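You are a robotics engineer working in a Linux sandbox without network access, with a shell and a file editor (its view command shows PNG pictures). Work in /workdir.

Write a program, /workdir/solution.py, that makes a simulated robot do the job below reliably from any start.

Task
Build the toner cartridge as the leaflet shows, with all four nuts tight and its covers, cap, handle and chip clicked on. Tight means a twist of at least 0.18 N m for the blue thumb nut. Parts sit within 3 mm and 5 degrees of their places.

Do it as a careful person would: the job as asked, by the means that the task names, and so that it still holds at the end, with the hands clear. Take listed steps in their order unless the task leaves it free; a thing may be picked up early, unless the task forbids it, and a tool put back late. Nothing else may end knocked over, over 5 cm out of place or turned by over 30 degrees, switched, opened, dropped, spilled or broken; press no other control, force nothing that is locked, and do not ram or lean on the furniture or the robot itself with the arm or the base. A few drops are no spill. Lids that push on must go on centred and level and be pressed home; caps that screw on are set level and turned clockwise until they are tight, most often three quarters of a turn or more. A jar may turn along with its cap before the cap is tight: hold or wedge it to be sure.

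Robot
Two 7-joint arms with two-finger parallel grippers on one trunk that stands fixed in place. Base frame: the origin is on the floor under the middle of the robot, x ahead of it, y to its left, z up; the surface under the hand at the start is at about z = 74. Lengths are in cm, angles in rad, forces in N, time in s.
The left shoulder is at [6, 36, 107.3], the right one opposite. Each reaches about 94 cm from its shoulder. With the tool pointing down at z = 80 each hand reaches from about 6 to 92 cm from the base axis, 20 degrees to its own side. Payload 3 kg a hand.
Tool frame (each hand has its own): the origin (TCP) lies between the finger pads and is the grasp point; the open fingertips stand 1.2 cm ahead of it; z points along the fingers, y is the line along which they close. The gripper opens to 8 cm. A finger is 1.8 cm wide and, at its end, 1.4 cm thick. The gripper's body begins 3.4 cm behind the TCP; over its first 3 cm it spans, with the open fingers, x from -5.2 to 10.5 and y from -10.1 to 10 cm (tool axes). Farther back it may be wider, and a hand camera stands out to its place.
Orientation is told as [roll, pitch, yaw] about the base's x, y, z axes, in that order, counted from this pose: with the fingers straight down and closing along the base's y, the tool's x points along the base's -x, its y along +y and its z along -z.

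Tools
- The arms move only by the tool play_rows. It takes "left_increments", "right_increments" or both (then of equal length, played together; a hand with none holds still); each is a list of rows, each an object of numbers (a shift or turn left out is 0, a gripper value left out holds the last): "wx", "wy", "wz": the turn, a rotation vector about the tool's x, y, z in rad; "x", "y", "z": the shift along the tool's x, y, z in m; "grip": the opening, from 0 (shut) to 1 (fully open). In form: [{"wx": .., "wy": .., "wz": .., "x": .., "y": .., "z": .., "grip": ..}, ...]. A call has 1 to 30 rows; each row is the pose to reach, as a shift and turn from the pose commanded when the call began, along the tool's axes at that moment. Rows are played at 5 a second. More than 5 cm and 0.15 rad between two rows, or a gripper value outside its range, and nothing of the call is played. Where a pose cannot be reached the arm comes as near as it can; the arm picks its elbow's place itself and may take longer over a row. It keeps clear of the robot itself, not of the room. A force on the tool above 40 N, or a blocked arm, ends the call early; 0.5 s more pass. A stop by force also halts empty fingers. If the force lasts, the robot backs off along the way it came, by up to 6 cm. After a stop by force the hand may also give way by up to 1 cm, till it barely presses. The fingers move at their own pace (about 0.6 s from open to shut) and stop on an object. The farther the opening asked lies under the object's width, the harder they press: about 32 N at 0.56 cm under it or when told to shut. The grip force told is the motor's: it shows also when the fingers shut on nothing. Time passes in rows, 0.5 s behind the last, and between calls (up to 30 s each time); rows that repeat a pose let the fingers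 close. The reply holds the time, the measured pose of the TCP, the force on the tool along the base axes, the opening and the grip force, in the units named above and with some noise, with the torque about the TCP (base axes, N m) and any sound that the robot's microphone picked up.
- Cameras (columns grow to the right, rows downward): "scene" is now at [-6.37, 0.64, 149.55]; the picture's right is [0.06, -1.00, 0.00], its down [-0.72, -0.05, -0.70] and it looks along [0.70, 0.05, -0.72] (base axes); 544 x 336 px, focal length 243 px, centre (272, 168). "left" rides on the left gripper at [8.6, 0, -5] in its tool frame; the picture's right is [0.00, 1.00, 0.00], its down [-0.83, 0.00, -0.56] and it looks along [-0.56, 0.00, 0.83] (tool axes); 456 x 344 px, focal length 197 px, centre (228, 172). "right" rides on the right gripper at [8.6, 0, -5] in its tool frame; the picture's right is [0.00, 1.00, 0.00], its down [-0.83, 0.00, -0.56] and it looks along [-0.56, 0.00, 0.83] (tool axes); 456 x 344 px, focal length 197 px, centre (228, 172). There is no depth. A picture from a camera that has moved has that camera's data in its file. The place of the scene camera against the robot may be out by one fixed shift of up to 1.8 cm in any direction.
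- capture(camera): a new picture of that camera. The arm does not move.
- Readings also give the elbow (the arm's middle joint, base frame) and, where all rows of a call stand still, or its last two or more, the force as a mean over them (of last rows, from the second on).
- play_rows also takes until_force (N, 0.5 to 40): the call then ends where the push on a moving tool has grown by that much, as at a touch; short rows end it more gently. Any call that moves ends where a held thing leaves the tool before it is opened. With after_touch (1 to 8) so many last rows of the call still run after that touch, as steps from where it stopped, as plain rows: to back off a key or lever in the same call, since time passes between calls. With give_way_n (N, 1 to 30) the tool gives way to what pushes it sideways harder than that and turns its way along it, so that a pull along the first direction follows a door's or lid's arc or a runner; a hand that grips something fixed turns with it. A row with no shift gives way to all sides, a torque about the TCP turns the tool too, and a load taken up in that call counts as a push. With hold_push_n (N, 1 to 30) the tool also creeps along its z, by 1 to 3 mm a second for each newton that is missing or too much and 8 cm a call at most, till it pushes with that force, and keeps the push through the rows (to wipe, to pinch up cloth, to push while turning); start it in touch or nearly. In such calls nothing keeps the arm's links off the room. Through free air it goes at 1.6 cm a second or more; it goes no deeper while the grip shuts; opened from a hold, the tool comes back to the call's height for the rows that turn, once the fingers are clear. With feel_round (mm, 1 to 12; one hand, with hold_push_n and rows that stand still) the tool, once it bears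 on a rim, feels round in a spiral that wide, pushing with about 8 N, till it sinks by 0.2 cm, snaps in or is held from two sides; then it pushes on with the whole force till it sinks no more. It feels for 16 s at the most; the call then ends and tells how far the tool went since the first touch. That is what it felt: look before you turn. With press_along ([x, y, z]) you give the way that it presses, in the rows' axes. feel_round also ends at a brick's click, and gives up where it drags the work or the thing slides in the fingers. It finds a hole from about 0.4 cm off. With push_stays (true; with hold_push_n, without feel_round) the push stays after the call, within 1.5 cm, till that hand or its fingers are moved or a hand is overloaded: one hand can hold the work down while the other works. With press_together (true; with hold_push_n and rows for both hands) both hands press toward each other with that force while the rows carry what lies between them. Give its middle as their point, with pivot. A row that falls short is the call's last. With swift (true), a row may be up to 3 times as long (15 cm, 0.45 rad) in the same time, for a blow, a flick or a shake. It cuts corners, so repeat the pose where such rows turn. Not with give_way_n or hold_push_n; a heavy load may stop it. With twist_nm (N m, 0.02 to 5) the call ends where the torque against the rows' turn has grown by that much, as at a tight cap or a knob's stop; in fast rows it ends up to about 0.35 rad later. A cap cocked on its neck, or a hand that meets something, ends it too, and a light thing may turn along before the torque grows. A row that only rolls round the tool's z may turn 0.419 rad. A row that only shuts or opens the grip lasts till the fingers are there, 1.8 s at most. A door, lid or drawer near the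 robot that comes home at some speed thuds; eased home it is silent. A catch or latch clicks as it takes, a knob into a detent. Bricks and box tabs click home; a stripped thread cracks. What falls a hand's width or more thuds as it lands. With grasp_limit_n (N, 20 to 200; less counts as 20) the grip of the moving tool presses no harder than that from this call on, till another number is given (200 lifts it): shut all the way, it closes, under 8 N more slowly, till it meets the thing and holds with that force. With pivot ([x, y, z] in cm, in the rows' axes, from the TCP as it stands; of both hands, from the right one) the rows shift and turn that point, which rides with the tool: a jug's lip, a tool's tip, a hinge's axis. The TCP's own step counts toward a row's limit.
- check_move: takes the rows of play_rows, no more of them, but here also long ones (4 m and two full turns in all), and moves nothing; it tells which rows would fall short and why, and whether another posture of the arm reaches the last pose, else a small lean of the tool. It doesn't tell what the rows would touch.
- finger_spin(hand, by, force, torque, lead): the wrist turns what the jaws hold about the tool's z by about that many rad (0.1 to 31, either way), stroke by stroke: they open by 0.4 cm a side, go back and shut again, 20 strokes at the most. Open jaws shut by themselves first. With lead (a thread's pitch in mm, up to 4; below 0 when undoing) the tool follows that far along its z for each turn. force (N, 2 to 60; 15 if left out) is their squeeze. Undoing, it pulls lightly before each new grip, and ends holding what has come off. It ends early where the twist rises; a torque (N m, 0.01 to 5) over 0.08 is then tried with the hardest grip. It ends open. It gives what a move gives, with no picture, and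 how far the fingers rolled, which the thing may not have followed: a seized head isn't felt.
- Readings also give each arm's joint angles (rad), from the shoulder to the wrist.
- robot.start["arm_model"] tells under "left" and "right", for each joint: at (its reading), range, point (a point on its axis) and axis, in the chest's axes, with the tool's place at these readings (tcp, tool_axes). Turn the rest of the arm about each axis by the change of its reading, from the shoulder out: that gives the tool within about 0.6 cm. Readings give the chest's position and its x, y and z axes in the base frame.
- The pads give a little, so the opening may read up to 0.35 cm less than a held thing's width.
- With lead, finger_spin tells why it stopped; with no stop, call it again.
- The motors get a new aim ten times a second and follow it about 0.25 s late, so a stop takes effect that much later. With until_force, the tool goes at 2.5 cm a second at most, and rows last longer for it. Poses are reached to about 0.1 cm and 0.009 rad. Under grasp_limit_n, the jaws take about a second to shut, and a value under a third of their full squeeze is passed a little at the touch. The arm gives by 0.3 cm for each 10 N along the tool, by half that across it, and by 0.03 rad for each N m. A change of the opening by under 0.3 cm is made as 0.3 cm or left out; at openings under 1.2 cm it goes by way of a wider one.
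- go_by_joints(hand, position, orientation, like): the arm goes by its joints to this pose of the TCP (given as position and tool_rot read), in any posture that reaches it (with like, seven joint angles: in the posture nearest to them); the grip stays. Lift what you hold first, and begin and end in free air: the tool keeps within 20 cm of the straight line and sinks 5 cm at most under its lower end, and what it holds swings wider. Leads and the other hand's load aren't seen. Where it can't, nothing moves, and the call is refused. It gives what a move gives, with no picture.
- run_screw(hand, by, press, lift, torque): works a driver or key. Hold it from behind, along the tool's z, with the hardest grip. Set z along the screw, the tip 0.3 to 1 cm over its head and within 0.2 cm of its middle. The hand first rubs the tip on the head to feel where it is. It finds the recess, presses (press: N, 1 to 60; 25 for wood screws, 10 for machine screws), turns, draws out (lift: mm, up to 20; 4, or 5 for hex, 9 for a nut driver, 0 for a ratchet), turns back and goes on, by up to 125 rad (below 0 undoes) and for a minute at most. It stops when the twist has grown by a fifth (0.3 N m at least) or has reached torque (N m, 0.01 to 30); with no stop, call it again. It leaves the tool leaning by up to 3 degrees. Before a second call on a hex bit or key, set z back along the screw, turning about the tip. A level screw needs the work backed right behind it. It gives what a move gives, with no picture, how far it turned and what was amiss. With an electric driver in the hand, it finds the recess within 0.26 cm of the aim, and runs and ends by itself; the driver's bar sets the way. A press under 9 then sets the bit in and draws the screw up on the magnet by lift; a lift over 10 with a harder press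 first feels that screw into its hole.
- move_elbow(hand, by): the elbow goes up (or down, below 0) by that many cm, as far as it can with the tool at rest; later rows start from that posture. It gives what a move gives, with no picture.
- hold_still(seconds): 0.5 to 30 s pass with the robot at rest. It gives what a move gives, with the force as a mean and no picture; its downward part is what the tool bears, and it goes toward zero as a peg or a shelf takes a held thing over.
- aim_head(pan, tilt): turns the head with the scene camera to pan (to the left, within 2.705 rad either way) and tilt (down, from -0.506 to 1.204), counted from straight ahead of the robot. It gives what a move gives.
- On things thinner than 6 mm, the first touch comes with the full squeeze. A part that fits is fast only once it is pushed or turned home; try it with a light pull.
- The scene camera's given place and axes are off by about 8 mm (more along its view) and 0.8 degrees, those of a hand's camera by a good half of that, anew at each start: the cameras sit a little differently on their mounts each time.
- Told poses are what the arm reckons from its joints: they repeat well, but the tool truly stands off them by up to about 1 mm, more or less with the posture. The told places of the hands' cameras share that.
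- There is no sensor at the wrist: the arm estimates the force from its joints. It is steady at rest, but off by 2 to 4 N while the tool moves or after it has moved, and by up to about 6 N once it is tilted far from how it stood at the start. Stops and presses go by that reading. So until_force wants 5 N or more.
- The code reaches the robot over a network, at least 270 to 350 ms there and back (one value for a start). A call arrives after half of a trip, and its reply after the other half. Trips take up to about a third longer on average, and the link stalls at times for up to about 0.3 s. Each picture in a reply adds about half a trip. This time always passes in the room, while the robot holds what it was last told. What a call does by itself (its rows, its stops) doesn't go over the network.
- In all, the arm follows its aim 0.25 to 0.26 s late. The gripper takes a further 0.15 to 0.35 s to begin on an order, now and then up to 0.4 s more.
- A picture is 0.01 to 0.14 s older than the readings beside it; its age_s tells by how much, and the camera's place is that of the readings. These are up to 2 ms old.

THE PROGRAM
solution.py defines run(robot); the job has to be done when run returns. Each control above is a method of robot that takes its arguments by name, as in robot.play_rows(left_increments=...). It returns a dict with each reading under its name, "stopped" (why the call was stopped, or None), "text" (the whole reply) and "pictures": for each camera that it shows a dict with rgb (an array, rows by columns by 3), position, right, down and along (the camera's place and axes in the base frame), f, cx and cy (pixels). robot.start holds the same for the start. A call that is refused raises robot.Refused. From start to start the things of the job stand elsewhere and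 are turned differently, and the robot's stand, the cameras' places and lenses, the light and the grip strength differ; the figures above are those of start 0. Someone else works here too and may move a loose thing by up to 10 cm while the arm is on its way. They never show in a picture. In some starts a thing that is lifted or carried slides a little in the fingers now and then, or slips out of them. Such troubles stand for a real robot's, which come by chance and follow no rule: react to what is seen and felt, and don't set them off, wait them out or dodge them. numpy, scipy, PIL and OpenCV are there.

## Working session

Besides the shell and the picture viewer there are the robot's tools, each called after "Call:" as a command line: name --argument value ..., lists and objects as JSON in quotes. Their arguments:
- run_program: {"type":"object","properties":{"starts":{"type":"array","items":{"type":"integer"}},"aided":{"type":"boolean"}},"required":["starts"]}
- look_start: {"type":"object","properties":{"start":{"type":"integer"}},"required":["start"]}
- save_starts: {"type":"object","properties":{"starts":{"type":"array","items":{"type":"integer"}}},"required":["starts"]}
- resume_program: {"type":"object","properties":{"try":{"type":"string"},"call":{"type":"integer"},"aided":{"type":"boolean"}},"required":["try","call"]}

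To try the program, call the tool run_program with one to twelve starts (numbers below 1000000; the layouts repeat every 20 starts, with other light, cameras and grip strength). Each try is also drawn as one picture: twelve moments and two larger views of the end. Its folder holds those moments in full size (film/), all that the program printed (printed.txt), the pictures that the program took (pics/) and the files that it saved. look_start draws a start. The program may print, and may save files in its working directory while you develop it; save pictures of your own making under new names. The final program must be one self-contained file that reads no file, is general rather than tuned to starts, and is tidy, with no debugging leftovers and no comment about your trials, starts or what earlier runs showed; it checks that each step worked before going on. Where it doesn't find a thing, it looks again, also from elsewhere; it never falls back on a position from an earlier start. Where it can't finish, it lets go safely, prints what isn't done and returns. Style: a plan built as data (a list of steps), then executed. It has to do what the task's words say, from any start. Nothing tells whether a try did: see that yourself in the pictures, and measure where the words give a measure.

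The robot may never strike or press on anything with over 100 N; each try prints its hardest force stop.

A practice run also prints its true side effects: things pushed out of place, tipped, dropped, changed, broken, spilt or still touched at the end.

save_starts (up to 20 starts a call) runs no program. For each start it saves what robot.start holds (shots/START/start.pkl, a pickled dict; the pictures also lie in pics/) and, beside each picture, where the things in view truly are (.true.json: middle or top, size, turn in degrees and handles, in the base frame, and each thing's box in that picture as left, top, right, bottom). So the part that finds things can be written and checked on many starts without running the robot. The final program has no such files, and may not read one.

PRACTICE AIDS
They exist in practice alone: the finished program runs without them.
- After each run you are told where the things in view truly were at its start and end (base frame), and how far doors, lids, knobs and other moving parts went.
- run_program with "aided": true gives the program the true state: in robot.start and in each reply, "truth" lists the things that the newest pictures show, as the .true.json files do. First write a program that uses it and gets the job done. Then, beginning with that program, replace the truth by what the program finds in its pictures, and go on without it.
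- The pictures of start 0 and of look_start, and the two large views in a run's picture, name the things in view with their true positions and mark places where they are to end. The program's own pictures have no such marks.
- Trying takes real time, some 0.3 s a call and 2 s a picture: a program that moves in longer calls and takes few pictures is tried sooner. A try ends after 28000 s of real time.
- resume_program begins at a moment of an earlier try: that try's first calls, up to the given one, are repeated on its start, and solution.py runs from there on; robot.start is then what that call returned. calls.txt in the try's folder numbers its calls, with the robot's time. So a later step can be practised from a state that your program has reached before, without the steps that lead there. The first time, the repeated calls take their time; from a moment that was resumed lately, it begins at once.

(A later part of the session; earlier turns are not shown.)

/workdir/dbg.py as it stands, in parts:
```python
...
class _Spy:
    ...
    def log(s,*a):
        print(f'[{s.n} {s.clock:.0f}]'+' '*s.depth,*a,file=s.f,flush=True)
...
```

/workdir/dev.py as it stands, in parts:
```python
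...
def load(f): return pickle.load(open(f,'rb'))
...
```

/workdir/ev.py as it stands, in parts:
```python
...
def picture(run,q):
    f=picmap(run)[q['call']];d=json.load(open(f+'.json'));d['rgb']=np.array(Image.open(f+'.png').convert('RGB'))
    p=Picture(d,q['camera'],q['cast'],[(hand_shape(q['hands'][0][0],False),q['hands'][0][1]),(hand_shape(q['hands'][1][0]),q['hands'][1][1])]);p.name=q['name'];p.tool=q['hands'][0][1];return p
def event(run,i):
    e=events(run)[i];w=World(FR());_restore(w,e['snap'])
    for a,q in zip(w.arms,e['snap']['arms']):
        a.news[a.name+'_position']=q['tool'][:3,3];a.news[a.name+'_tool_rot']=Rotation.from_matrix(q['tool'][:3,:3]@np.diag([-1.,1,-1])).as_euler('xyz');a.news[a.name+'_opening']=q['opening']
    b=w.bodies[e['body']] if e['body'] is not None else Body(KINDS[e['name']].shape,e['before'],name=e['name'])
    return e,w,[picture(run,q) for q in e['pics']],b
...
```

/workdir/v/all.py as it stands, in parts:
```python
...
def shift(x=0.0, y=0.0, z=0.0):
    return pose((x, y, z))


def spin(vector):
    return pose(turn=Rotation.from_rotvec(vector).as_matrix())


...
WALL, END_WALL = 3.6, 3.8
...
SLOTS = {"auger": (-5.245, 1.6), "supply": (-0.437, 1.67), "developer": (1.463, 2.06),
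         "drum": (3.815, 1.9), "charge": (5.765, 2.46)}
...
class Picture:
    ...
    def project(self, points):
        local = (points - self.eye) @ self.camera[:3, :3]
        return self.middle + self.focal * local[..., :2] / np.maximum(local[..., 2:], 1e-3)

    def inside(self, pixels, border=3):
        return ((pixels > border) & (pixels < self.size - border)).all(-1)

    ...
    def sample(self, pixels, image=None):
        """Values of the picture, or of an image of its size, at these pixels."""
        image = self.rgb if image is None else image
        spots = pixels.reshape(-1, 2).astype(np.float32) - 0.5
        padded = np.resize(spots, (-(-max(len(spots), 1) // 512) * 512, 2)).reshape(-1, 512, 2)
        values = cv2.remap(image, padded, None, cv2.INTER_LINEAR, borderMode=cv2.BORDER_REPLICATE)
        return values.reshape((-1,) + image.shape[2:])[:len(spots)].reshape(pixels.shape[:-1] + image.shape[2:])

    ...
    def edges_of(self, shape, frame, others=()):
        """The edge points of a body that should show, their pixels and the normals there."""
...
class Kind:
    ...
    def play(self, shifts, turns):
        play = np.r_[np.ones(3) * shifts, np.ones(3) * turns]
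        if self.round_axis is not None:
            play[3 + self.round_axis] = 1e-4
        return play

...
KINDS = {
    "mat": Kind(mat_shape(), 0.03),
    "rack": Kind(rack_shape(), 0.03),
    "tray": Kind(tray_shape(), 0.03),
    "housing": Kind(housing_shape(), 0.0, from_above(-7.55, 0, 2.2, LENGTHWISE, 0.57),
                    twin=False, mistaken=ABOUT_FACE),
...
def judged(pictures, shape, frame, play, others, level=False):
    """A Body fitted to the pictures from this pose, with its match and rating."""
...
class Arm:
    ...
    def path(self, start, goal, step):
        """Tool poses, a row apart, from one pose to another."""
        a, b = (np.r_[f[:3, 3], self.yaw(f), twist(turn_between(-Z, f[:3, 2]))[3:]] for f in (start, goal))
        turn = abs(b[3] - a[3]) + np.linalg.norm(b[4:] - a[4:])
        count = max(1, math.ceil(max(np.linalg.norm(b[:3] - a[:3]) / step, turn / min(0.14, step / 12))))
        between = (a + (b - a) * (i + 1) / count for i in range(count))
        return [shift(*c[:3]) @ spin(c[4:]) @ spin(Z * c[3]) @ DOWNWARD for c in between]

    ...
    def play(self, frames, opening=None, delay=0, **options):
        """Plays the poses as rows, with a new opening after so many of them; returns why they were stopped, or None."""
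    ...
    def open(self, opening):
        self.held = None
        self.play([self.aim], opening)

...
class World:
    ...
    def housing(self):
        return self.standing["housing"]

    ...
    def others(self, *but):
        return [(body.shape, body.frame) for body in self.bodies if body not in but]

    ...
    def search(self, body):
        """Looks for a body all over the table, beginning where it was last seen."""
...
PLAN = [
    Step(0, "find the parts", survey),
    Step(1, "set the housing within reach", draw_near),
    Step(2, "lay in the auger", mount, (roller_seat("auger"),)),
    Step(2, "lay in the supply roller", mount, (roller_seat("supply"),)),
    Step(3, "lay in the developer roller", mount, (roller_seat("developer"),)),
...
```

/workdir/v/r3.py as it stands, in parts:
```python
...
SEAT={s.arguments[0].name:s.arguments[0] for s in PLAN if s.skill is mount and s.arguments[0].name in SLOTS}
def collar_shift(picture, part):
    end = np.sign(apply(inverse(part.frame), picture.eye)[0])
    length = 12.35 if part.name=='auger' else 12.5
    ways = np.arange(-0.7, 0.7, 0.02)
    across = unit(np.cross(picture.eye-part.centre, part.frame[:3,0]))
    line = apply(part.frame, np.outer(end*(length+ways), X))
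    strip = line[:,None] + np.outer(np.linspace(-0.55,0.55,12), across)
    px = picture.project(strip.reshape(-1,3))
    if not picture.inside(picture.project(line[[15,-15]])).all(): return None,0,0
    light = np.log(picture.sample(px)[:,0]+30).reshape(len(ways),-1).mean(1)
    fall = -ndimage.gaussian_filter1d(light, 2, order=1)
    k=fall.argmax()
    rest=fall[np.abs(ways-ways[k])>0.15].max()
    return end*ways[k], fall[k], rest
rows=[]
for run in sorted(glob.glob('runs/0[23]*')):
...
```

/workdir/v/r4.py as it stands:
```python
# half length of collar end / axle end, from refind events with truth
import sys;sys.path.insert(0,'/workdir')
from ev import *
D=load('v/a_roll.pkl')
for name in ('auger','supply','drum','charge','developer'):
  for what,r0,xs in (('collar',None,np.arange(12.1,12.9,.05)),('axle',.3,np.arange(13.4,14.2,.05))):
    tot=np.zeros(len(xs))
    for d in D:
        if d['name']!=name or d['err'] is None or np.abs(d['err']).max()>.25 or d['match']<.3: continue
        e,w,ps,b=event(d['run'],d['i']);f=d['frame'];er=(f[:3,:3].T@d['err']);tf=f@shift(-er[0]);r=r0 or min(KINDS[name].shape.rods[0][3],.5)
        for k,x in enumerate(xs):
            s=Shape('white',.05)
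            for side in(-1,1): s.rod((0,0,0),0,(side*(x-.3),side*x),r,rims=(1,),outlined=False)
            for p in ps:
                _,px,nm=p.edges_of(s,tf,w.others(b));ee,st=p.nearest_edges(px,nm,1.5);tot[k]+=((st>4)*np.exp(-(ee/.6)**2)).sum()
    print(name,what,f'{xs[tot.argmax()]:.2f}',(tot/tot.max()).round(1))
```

View /workdir/v/e.png

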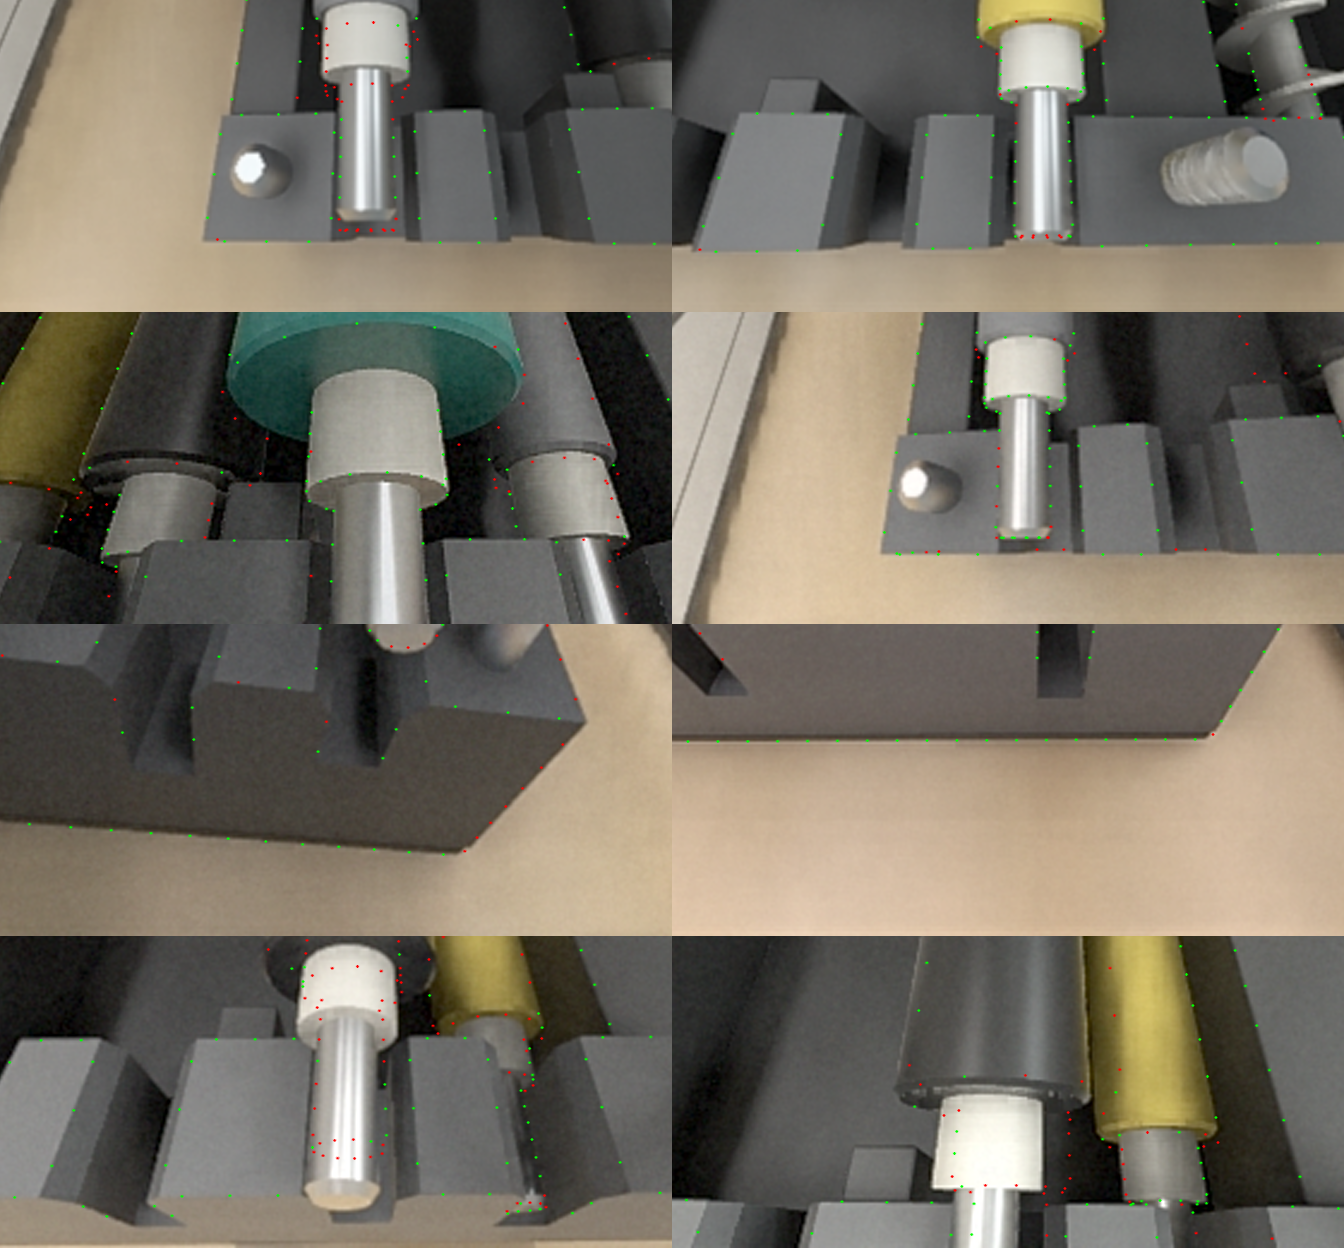

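```bash
cd /workdir && export OMP_NUM_THREADS=1 OPENBLAS_NUM_THREADS=1 && python3 - <<'E'
s=open('v/r3.py').read()
a=s.index('def collar_shift');b=s.index('rows=[]')
s=s[:a]+'''def collar_shift(picture, part):
    axis, ways = part.frame[:3, 0], np.arange(-0.6, 0.61, 0.02)
    points, pixels, normals = picture.edges_of(part.shape, part.frame)
    along = picture.project(points + 0.1 * axis) - pixels
    pace = np.abs((along * normals).sum(1))
    keep = (pace > 0.7 * np.linalg.norm(along, axis=1)) & (pace > PACE)
    if keep.sum() < 4: return None,0,0
    spots = picture.project(points[keep] + ways[:, None, None] * axis)
    image = np.sqrt(picture.rgb + 10)
    steps = np.linalg.norm(picture.sample(spots + normals[keep], image) - picture.sample(spots - normals[keep], image), axis=-1)
    score = ndimage.gaussian_filter1d((steps**POW * picture.inside(spots)).mean(1), 1)
    k=score.argmax();med=np.median(score)
    return ways[k], score[k]/med, score[np.abs(ways-ways[k])>0.15].max()/med
PACE,POW=float(sys.argv[1]),float(sys.argv[2])
'''+s[b:]
open('v/r4.py','w').write(s)
E
python3 v/r4.py 1.0 0.5;python3 v/r4.py 1.0 1 
```

```text
True auger 26 old [-0.35 -0.28 -0.06  0.11  0.23] new [-0.21 -0.13 -0.07 -0.01  0.13] nan 0 fall [1.939 2.025 2.89 ] rest [1.578 2.148]
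True supply 24 old [-0.23 -0.09 -0.02  0.04  0.08] new [-0.1  -0.08 -0.03  0.04  0.08] nan 0 fall [1.978 2.426 2.791] rest [1.161 1.708]
True developer 26 old [-0.29 -0.16 -0.04  0.05  0.27] new [-0.13 -0.08 -0.04  0.03  0.1 ] nan 0 fall [1.532 1.919 2.4  ] rest [1.264 1.57 ]
True drum 26 old [-0.12 -0.09 -0.02  0.04  0.11] new [-0.1  -0.06 -0.01  0.05  0.11] nan 0 fall [1.774 1.89  2.249] rest [1.24  1.671]
True charge 26 old [-0.33 -0.19 -0.04  0.06  0.09] new [-0.1  -0.09 -0.04  0.06  0.09] nan 0 fall [2.035 2.308 2.801] rest [1.396 1.991]
False auger 21 old [-0.38 -0.3  -0.08  0.08  0.13] new [-0.15 -0.14 -0.06 -0.01  0.12] nan 0 fall [2.061 2.206 3.207] rest [1.914 3.67 ]
False supply 23 old [-0.2  -0.09 -0.02  0.05  0.06] new [-0.1  -0.05 -0.02  0.03  0.06] nan 0 fall [2.027 2.298 3.005] rest [1.202 1.923]
False developer 20 old [-0.19 -0.1  -0.03  0.07  0.43] new [-0.09 -0.07 -0.02  0.07  0.41] nan 0 fall [1.434 1.825 2.228] rest [1.288 1.629]
False drum 20 old [-0.25 -0.12 -0.05  0.03  0.09] new [-0.12 -0.08 -0.04  0.03  0.09] nan 0 fall [1.746 1.844 2.044] rest [1.281 1.67 ]
False charge 22 old [-0.19 -0.15 -0.04  0.05  0.19] new [-0.15 -0.1  -0.04  0.05  0.11] nan 0 fall [2.088 2.189 2.657] rest [1.315 1.896]
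('026_start40', 14, 'auger') [ 0.425 -1.577 -0.057 -0.097  1.916  1.345]
('026_start40', 23, 'auger') [ 0.563  6.235 -0.027 -0.347  1.947  1.357]
('026_start40', 34, 'auger') [ 0.508  0.13  -0.002 -0.082  2.04   1.179]
('028_start48', 4, 'auger') [ 3.233  0.225 -0.076  0.084  3.561  1.914]
('028_start48', 8, 'auger') [ 0.546  0.026  0.013 -0.147  3.091  1.746]
('028_start61', 5, 'auger') [ 2.726 -2.245 -0.029  0.511  2.543  1.554]
('028_start61', 7, 'auger') [ 0.45  -2.337 -0.045  0.495  2.349  1.503]
('028_start61', 12, 'auger') [ 2.927 -1.12  -0.074  0.306  1.362  1.202]
('028_start61', 14, 'auger') [ 0.583 -0.92   0.064  0.524  1.446  1.393]
('030_start76', 4, 'auger') [ 3.143  0.048 -0.105 -0.105  4.215  2.149]
('030_start79', 27, 'charge') [2.945 0.217 0.065 0.065 3.905 1.657]
('032_start69', 28, 'developer') [ 3.    -0.358  0.076  0.056  1.434  1.384]
True auger 26 old [-0.35 -0.28 -0.06  0.11  0.23] new [-0.21 -0.13 -0.07  0.    0.15] nan 0 fall [3.06 4.33 8.33] rest [2.581 5.421]
True supply 24 old [-0.23 -0.09 -0.02  0.04  0.08] new [-0.1  -0.08 -0.03  0.04  0.08] nan 0 fall [3.61  4.205 6.223] rest [1.477 2.532]
True developer 26 old [-0.29 -0.16 -0.04  0.05  0.27] new [-0.13 -0.08 -0.03  0.05  0.51] nan 0 fall [2.544 3.524 5.689] rest [1.684 3.073]
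True drum 26 old [-0.12 -0.09 -0.02  0.04  0.11] new [-0.1  -0.08 -0.02  0.04  0.11] nan 0 fall [2.781 3.148 4.566] rest [1.604 2.555]
True charge 26 old [-0.33 -0.19 -0.04  0.06  0.09] new [-0.1  -0.09 -0.04  0.06  0.07] nan 0 fall [3.71  4.567 6.147] rest [2.018 7.95 ]
False auger 21 old [-0.38 -0.3  -0.08  0.08  0.13] new [-0.37 -0.14 -0.08 -0.    0.12] nan 0 fall [3.915 4.634 9.658] rest [ 4.601 14.656]
False supply 23 old [-0.2  -0.09 -0.02  0.05  0.06] new [-0.1  -0.05 -0.02  0.03  0.06] nan 0 fall [3.83  4.397 7.911] rest [1.627 3.859]
False developer 20 old [-0.19 -0.1  -0.03  0.07  0.43] new [-0.09 -0.07 -0.02  0.07  0.41] nan 0 fall [2.659 2.822 5.21 ] rest [1.826 4.083]
False drum 20 old [-0.25 -0.12 -0.05  0.03  0.09] new [-0.12 -0.1  -0.04  0.02  0.09] nan 0 fall [2.864 3.033 4.177] rest [1.823 3.677]
False charge 22 old [-0.19 -0.15 -0.04  0.05  0.19] new [-0.15 -0.1  -0.04  0.05  0.11] nan 0 fall [3.695 4.108 7.104] rest [2.03  6.636]
('026_start40', 14, 'auger') [ 0.425 -1.577 -0.057 -0.097  4.131  2.079]
('026_start40', 23, 'auger') [ 0.563  6.235 -0.027 -0.347  5.301  2.04 ]
('026_start40', 34, 'auger') [ 0.508  0.13  -0.002 -0.082  3.06   1.253]
('028_start48', 4, 'auger') [ 3.233  0.225 -0.076  0.084 13.413  4.601]
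('028_start48', 8, 'auger') [ 0.546  0.026  0.013 -0.147  8.882  3.106]
('028_start61', 5, 'auger') [ 2.726 -2.245 -0.029  0.511  7.439  2.521]
('028_start61', 7, 'auger') [ 0.45  -2.337 -0.045  0.495  6.778  2.656]
('028_start61', 12, 'auger') [ 2.927 -1.12  -0.074  0.306  2.173  1.679]
('028_start61', 14, 'auger') [ 0.583 -0.92   0.064  0.504  2.384  1.926]
('028_start61', 23, 'auger') [ 0.49  -0.119  0.113  0.033  4.322  2.191]
('030_start66', 4, 'auger') [ 2.861  0.076 -0.234 -0.294  6.477  6.082]
('030_start76', 4, 'auger') [ 3.143  0.048 -0.105 -0.105 17.892  6.323]
('030_start79', 27, 'charge') [ 2.945  0.217  0.065  0.065 15.915  4.1  ]
('032_start69', 28, 'developer') [ 3.    -0.358  0.076  0.056  2.659  2.518]
('032_start69', 30, 'developer') [ 0.532 -0.257  0.017  0.257  2.544  2.336]
```

```bash
cd /workdir && python3 - <<'E'
import re,glob,numpy as np
for f in sorted(glob.glob('runs/0[23]*/log.txt')):
    if int(f[5:8])<26 or '032_start69' in f: continue
    L=open(f).read().splitlines();step=''
    for i,l in enumerate(L):
        if '=====' in l: step=l.split('=====')[1][:28]
        m=re.search(r'\. ([lr]) \{\} at (\[.*?\]) F (\[.*?\]).* op (\S+)',l)
        if m:
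            F=np.array(eval(m[3]))
            if np.linalg.norm(F)>9 and not re.search('lid|guard|chip|handle|cap',step): print(f[5:16],step,l.split(']')[0],m[2],F,m[4])
            elif np.linalg.norm(F)>9 and not any('push' in x for x in L[i:i+12]): print('  *',f[5:16],step,l.split(']')[0],m[2],F,m[4])
E
```

```text
  * 029_start50  9 click on the hopper lid ( [229 417 [67.96, 2.9, 81.63] [-6.5 -4.  23.6] 6.39
  * 029_start50  9 click on the hopper lid ( [248 450 [67.78, 2.97, 81.34] [-2.5 -0.7 13.8] 6.39
  * 029_start50  9 click on the hopper lid ( [249 452 [67.83, 2.96, 81.29] [-5.9 -0.9 27. ] 6.39
  * 029_start50  9 click on the hopper lid ( [456 967 [68.97, 2.14, 80.67] [-2.4  0.5 12.5] 6.39
  * 029_start50  9 click on the hopper lid ( [536 1165 [69.75, 1.9, 81.15] [-2.7 -0.9 16.4] 6.39
  * 029_start50  9 click on the hopper lid ( [569 1240 [70.05, 1.67, 80.89] [-4.   0.2 12. ] 6.39
031_start76  [217 406 [67.0, -1.67, 79.36] [-4.3 -2.6 10.1] 0.0
031_start76  [218 407 [67.01, -1.67, 79.36] [-6.1 -3.4 14. ] 0.0
031_start76  [219 408 [67.04, -1.64, 79.36] [-7.6 -4.3 19.4] 0.0
031_start76  [220 409 [67.05, -1.64, 79.36] [-7.8 -5.5 22.6] 0.0
031_start76  [221 411 [67.1, -1.62, 79.36] [-9.5 -6.2 28.2] 0.0
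031_start76  [222 412 [67.1, -1.62, 79.36] [-11.1  -5.6  31.5] 0.0
031_start76  [236 433 [66.96, -1.54, 79.43] [-4.2 -3.1  9.1] 6.38
031_start76  [237 434 [66.97, -1.53, 79.43] [-5.  -2.  12.2] 6.38
031_start76  [238 435 [66.97, -1.53, 79.43] [-7.9 -3.6 18.1] 6.38
031_start76  [239 436 [67.05, -1.48, 79.43] [-8.1 -3.6 20.7] 6.38
031_start76  [240 438 [67.09, -1.45, 79.42] [-9.7 -5.6 26.3] 6.38
031_start76  [241 439 [67.19, -1.42, 79.38] [-10.2  -5.7  27.4] 6.38
031_start76  [242 440 [67.19, -1.42, 79.38] [-10.7  -5.4  31.3] 6.38
```

```bash
cd /workdir && export OMP_NUM_THREADS=1 OPENBLAS_NUM_THREADS=1 && cat > v/r5.py <<'E'
import sys;sys.path.insert(0,'/workdir')
from ev import *
SEAT={s.arguments[0].name:s.arguments[0] for s in PLAN if s.skill is mount and s.arguments[0].name in SLOTS}
res=[]
for run,i,name,dz,ax in load('v/r1.pkl'):
    if abs(ax)>5: continue
    try: e,w,ps,b=event(run,i)
    except Exception as x: continue
    seat=SEAT[name];k=KINDS[name];others=w.others(b)
    seated=w.housing.frame@seat.frame;rise=END_WALL+0.15-seat.frame[2,3]
    poses=[seated]+[seated@shift(0.25*s,0,rise/2)@spin(-Y*s*rise/26) for s in(-1,1)]
    B=[judged(ps,b.shape,f,k.play(0.1,0.005),others) for f in poses]
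    old=judged(ps,b.shape,e['after'],k.play(0.05,0.003),others)
    m=[x.merit for x in B];t=0 if abs(dz)<.3 else 1+(ax>0)
    mg=m[t]-max(m[j] for j in range(3) if j!=t);res.append((t,mg))
    if t or mg<0.3 or old.merit>max(m)+0.03: print(run[5:],i,name,'true',t,'ax %.2f'%ax,np.round(m,2),'old %.2f'%old.merit,'margin %.2f'%mg)
print(len(res),np.percentile([m for t,m in res if t==0],[0,5,50]))
E
time python3 v/r5.py
```

```text
026_start40 19 auger true 1 ax -1.58 [0.45 0.99 0.71] old 1.39 margin 0.27
026_start40 47 supply true 0 ax 0.02 [1.82 1.09 1.34] old 1.85 margin 0.47
026_start40 66 charge true 0 ax 0.06 [1.75 1.29 1.5 ] old 1.75 margin 0.25
026_start41 11 auger true 0 ax -0.11 [1.4  0.83 1.14] old 1.35 margin 0.25
026_start45 11 auger true 0 ax -0.09 [1.39 0.81 1.16] old 1.39 margin 0.23
026_start45 46 drum true 0 ax 0.04 [1.63 1.39 1.49] old 1.62 margin 0.14
026_start51 37 charge true 2 ax 0.11 [1.46 1.15 1.59] old 1.58 margin 0.13
026_start51 39 charge true 2 ax 0.11 [0.98 0.71 1.5 ] old 1.50 margin 0.52
026_start51 54 drum true 2 ax 0.16 [1.38 1.2  1.84] old 1.85 margin 0.46
026_start51 56 drum true 2 ax 0.16 [1.38 1.18 1.85] old 1.85 margin 0.47
027_start51 1 drum true 2 ax 0.16 [1.29 1.12 1.84] old 1.87 margin 0.55
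027_start51 3 drum true 0 ax -0.04 [1.66 1.41 1.37] old 1.67 margin 0.25
028_start48 28 developer true 0 ax 0.14 [1.07 0.8  0.82] old 1.07 margin 0.26
028_start50 25 developer true 0 ax -0.11 [1.13 0.91 0.82] old 1.07 margin 0.22
028_start50 33 charge true 0 ax -0.03 [1.74 1.51 1.39] old 1.71 margin 0.23
028_start52 10 auger true 2 ax 0.32 [0.66 0.62 1.56] old 1.55 margin 0.90
028_start52 12 auger true 2 ax 0.35 [0.69 0.7  1.56] old 1.58 margin 0.85
028_start58 26 developer true 0 ax -0.04 [1.21 0.75 0.87] old 1.24 margin 0.34
028_start61 11 auger true 1 ax -2.22 [0.89 1.   0.76] old 1.38 margin 0.11
028_start61 28 auger true 1 ax -0.33 [1.1  1.42 1.02] old 1.37 margin 0.32
028_start61 54 charge true 0 ax 0.06 [1.74 1.49 1.5 ] old 1.74 margin 0.24
028_start61 56 developer true 0 ax 0.02 [1.12 0.87 0.87] old 1.08 margin 0.24
028_start71 10 auger true 2 ax 0.30 [0.6  0.62 1.54] old 1.48 margin 0.92
028_start71 28 developer true 0 ax 0.05 [1.16 0.78 0.95] old 1.18 margin 0.21
030_start64 25 developer true 0 ax -0.00 [1.23 0.84 1.08] old 1.21 margin 0.15
030_start65 34 developer true 0 ax 0.04 [1.1  0.77 0.84] old 1.12 margin 0.26
030_start66 10 auger true 2 ax 0.31 [0.66 0.71 1.6 ] old 1.65 margin 0.89
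030_start66 30 developer true 2 ax 0.25 [0.89 0.84 1.34] old 1.24 margin 0.45
030_start66 38 developer true 0 ax 0.09 [1.24 0.95 0.98] old 1.23 margin 0.26
030_start66 46 charge true 2 ax 0.32 [1.52 1.17 1.84] old 1.85 margin 0.33
030_start66 48 charge true 0 ax -0.06 [1.63 1.01 0.97] old 1.74 margin 0.62
030_start67 26 developer true 0 ax -0.04 [1.18 0.87 0.92] old 1.18 margin 0.26
030_start73 26 developer true 0 ax 0.03 [1.17 0.81 0.94] old 1.17 margin 0.23
030_start76 10 auger true 0 ax 0.14 [1.46 0.92 1.18] old 1.49 margin 0.28
030_start76 34 charge true 0 ax 0.11 [1.73 1.45 1.38] old 1.67 margin 0.29
030_start79 25 developer true 0 ax 0.10 [1.14 0.9  0.91] old 1.09 margin 0.23
030_start79 33 charge true 0 ax 0.05 [1.8  1.51 1.51] old 1.78 margin 0.29
030_start79 41 drum true 2 ax 0.16 [1.45 1.16 1.82] old 1.85 margin 0.37
032_start60 17 supply true 2 ax 0.21 [1.24 0.89 2.03] old 2.01 margin 0.79
032_start60 27 developer true 0 ax 0.01 [1.3  0.86 1.03] old 1.32 margin 0.28
032_start60 37 charge true 2 ax 0.30 [1.38 1.19 1.86] old 1.85 margin 0.47
032_start63 25 developer true 0 ax 0.07 [1.23 0.7  1.06] old 1.29 margin 0.17
032_start69 27 developer true 2 ax 0.32 [0.6  0.74 1.32] old 1.19 margin 0.57
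032_start69 35 developer true 1 ax -0.26 [0.71 1.26 0.71] old 1.15 margin 0.55
032_start69 37 developer true 1 ax -0.26 [0.8  1.04 0.69] old 1.03 margin 0.24
032_start75 25 developer true 0 ax -0.01 [1.06 0.75 0.78] old 1.07 margin 0.28
032_start75 33 charge true 0 ax 0.07 [1.76 1.52 1.45] old 1.73 margin 0.24
137 [0.142 0.229 0.426]
real	0m58.076s
user	0m55.759s
sys	0m0.934s
```

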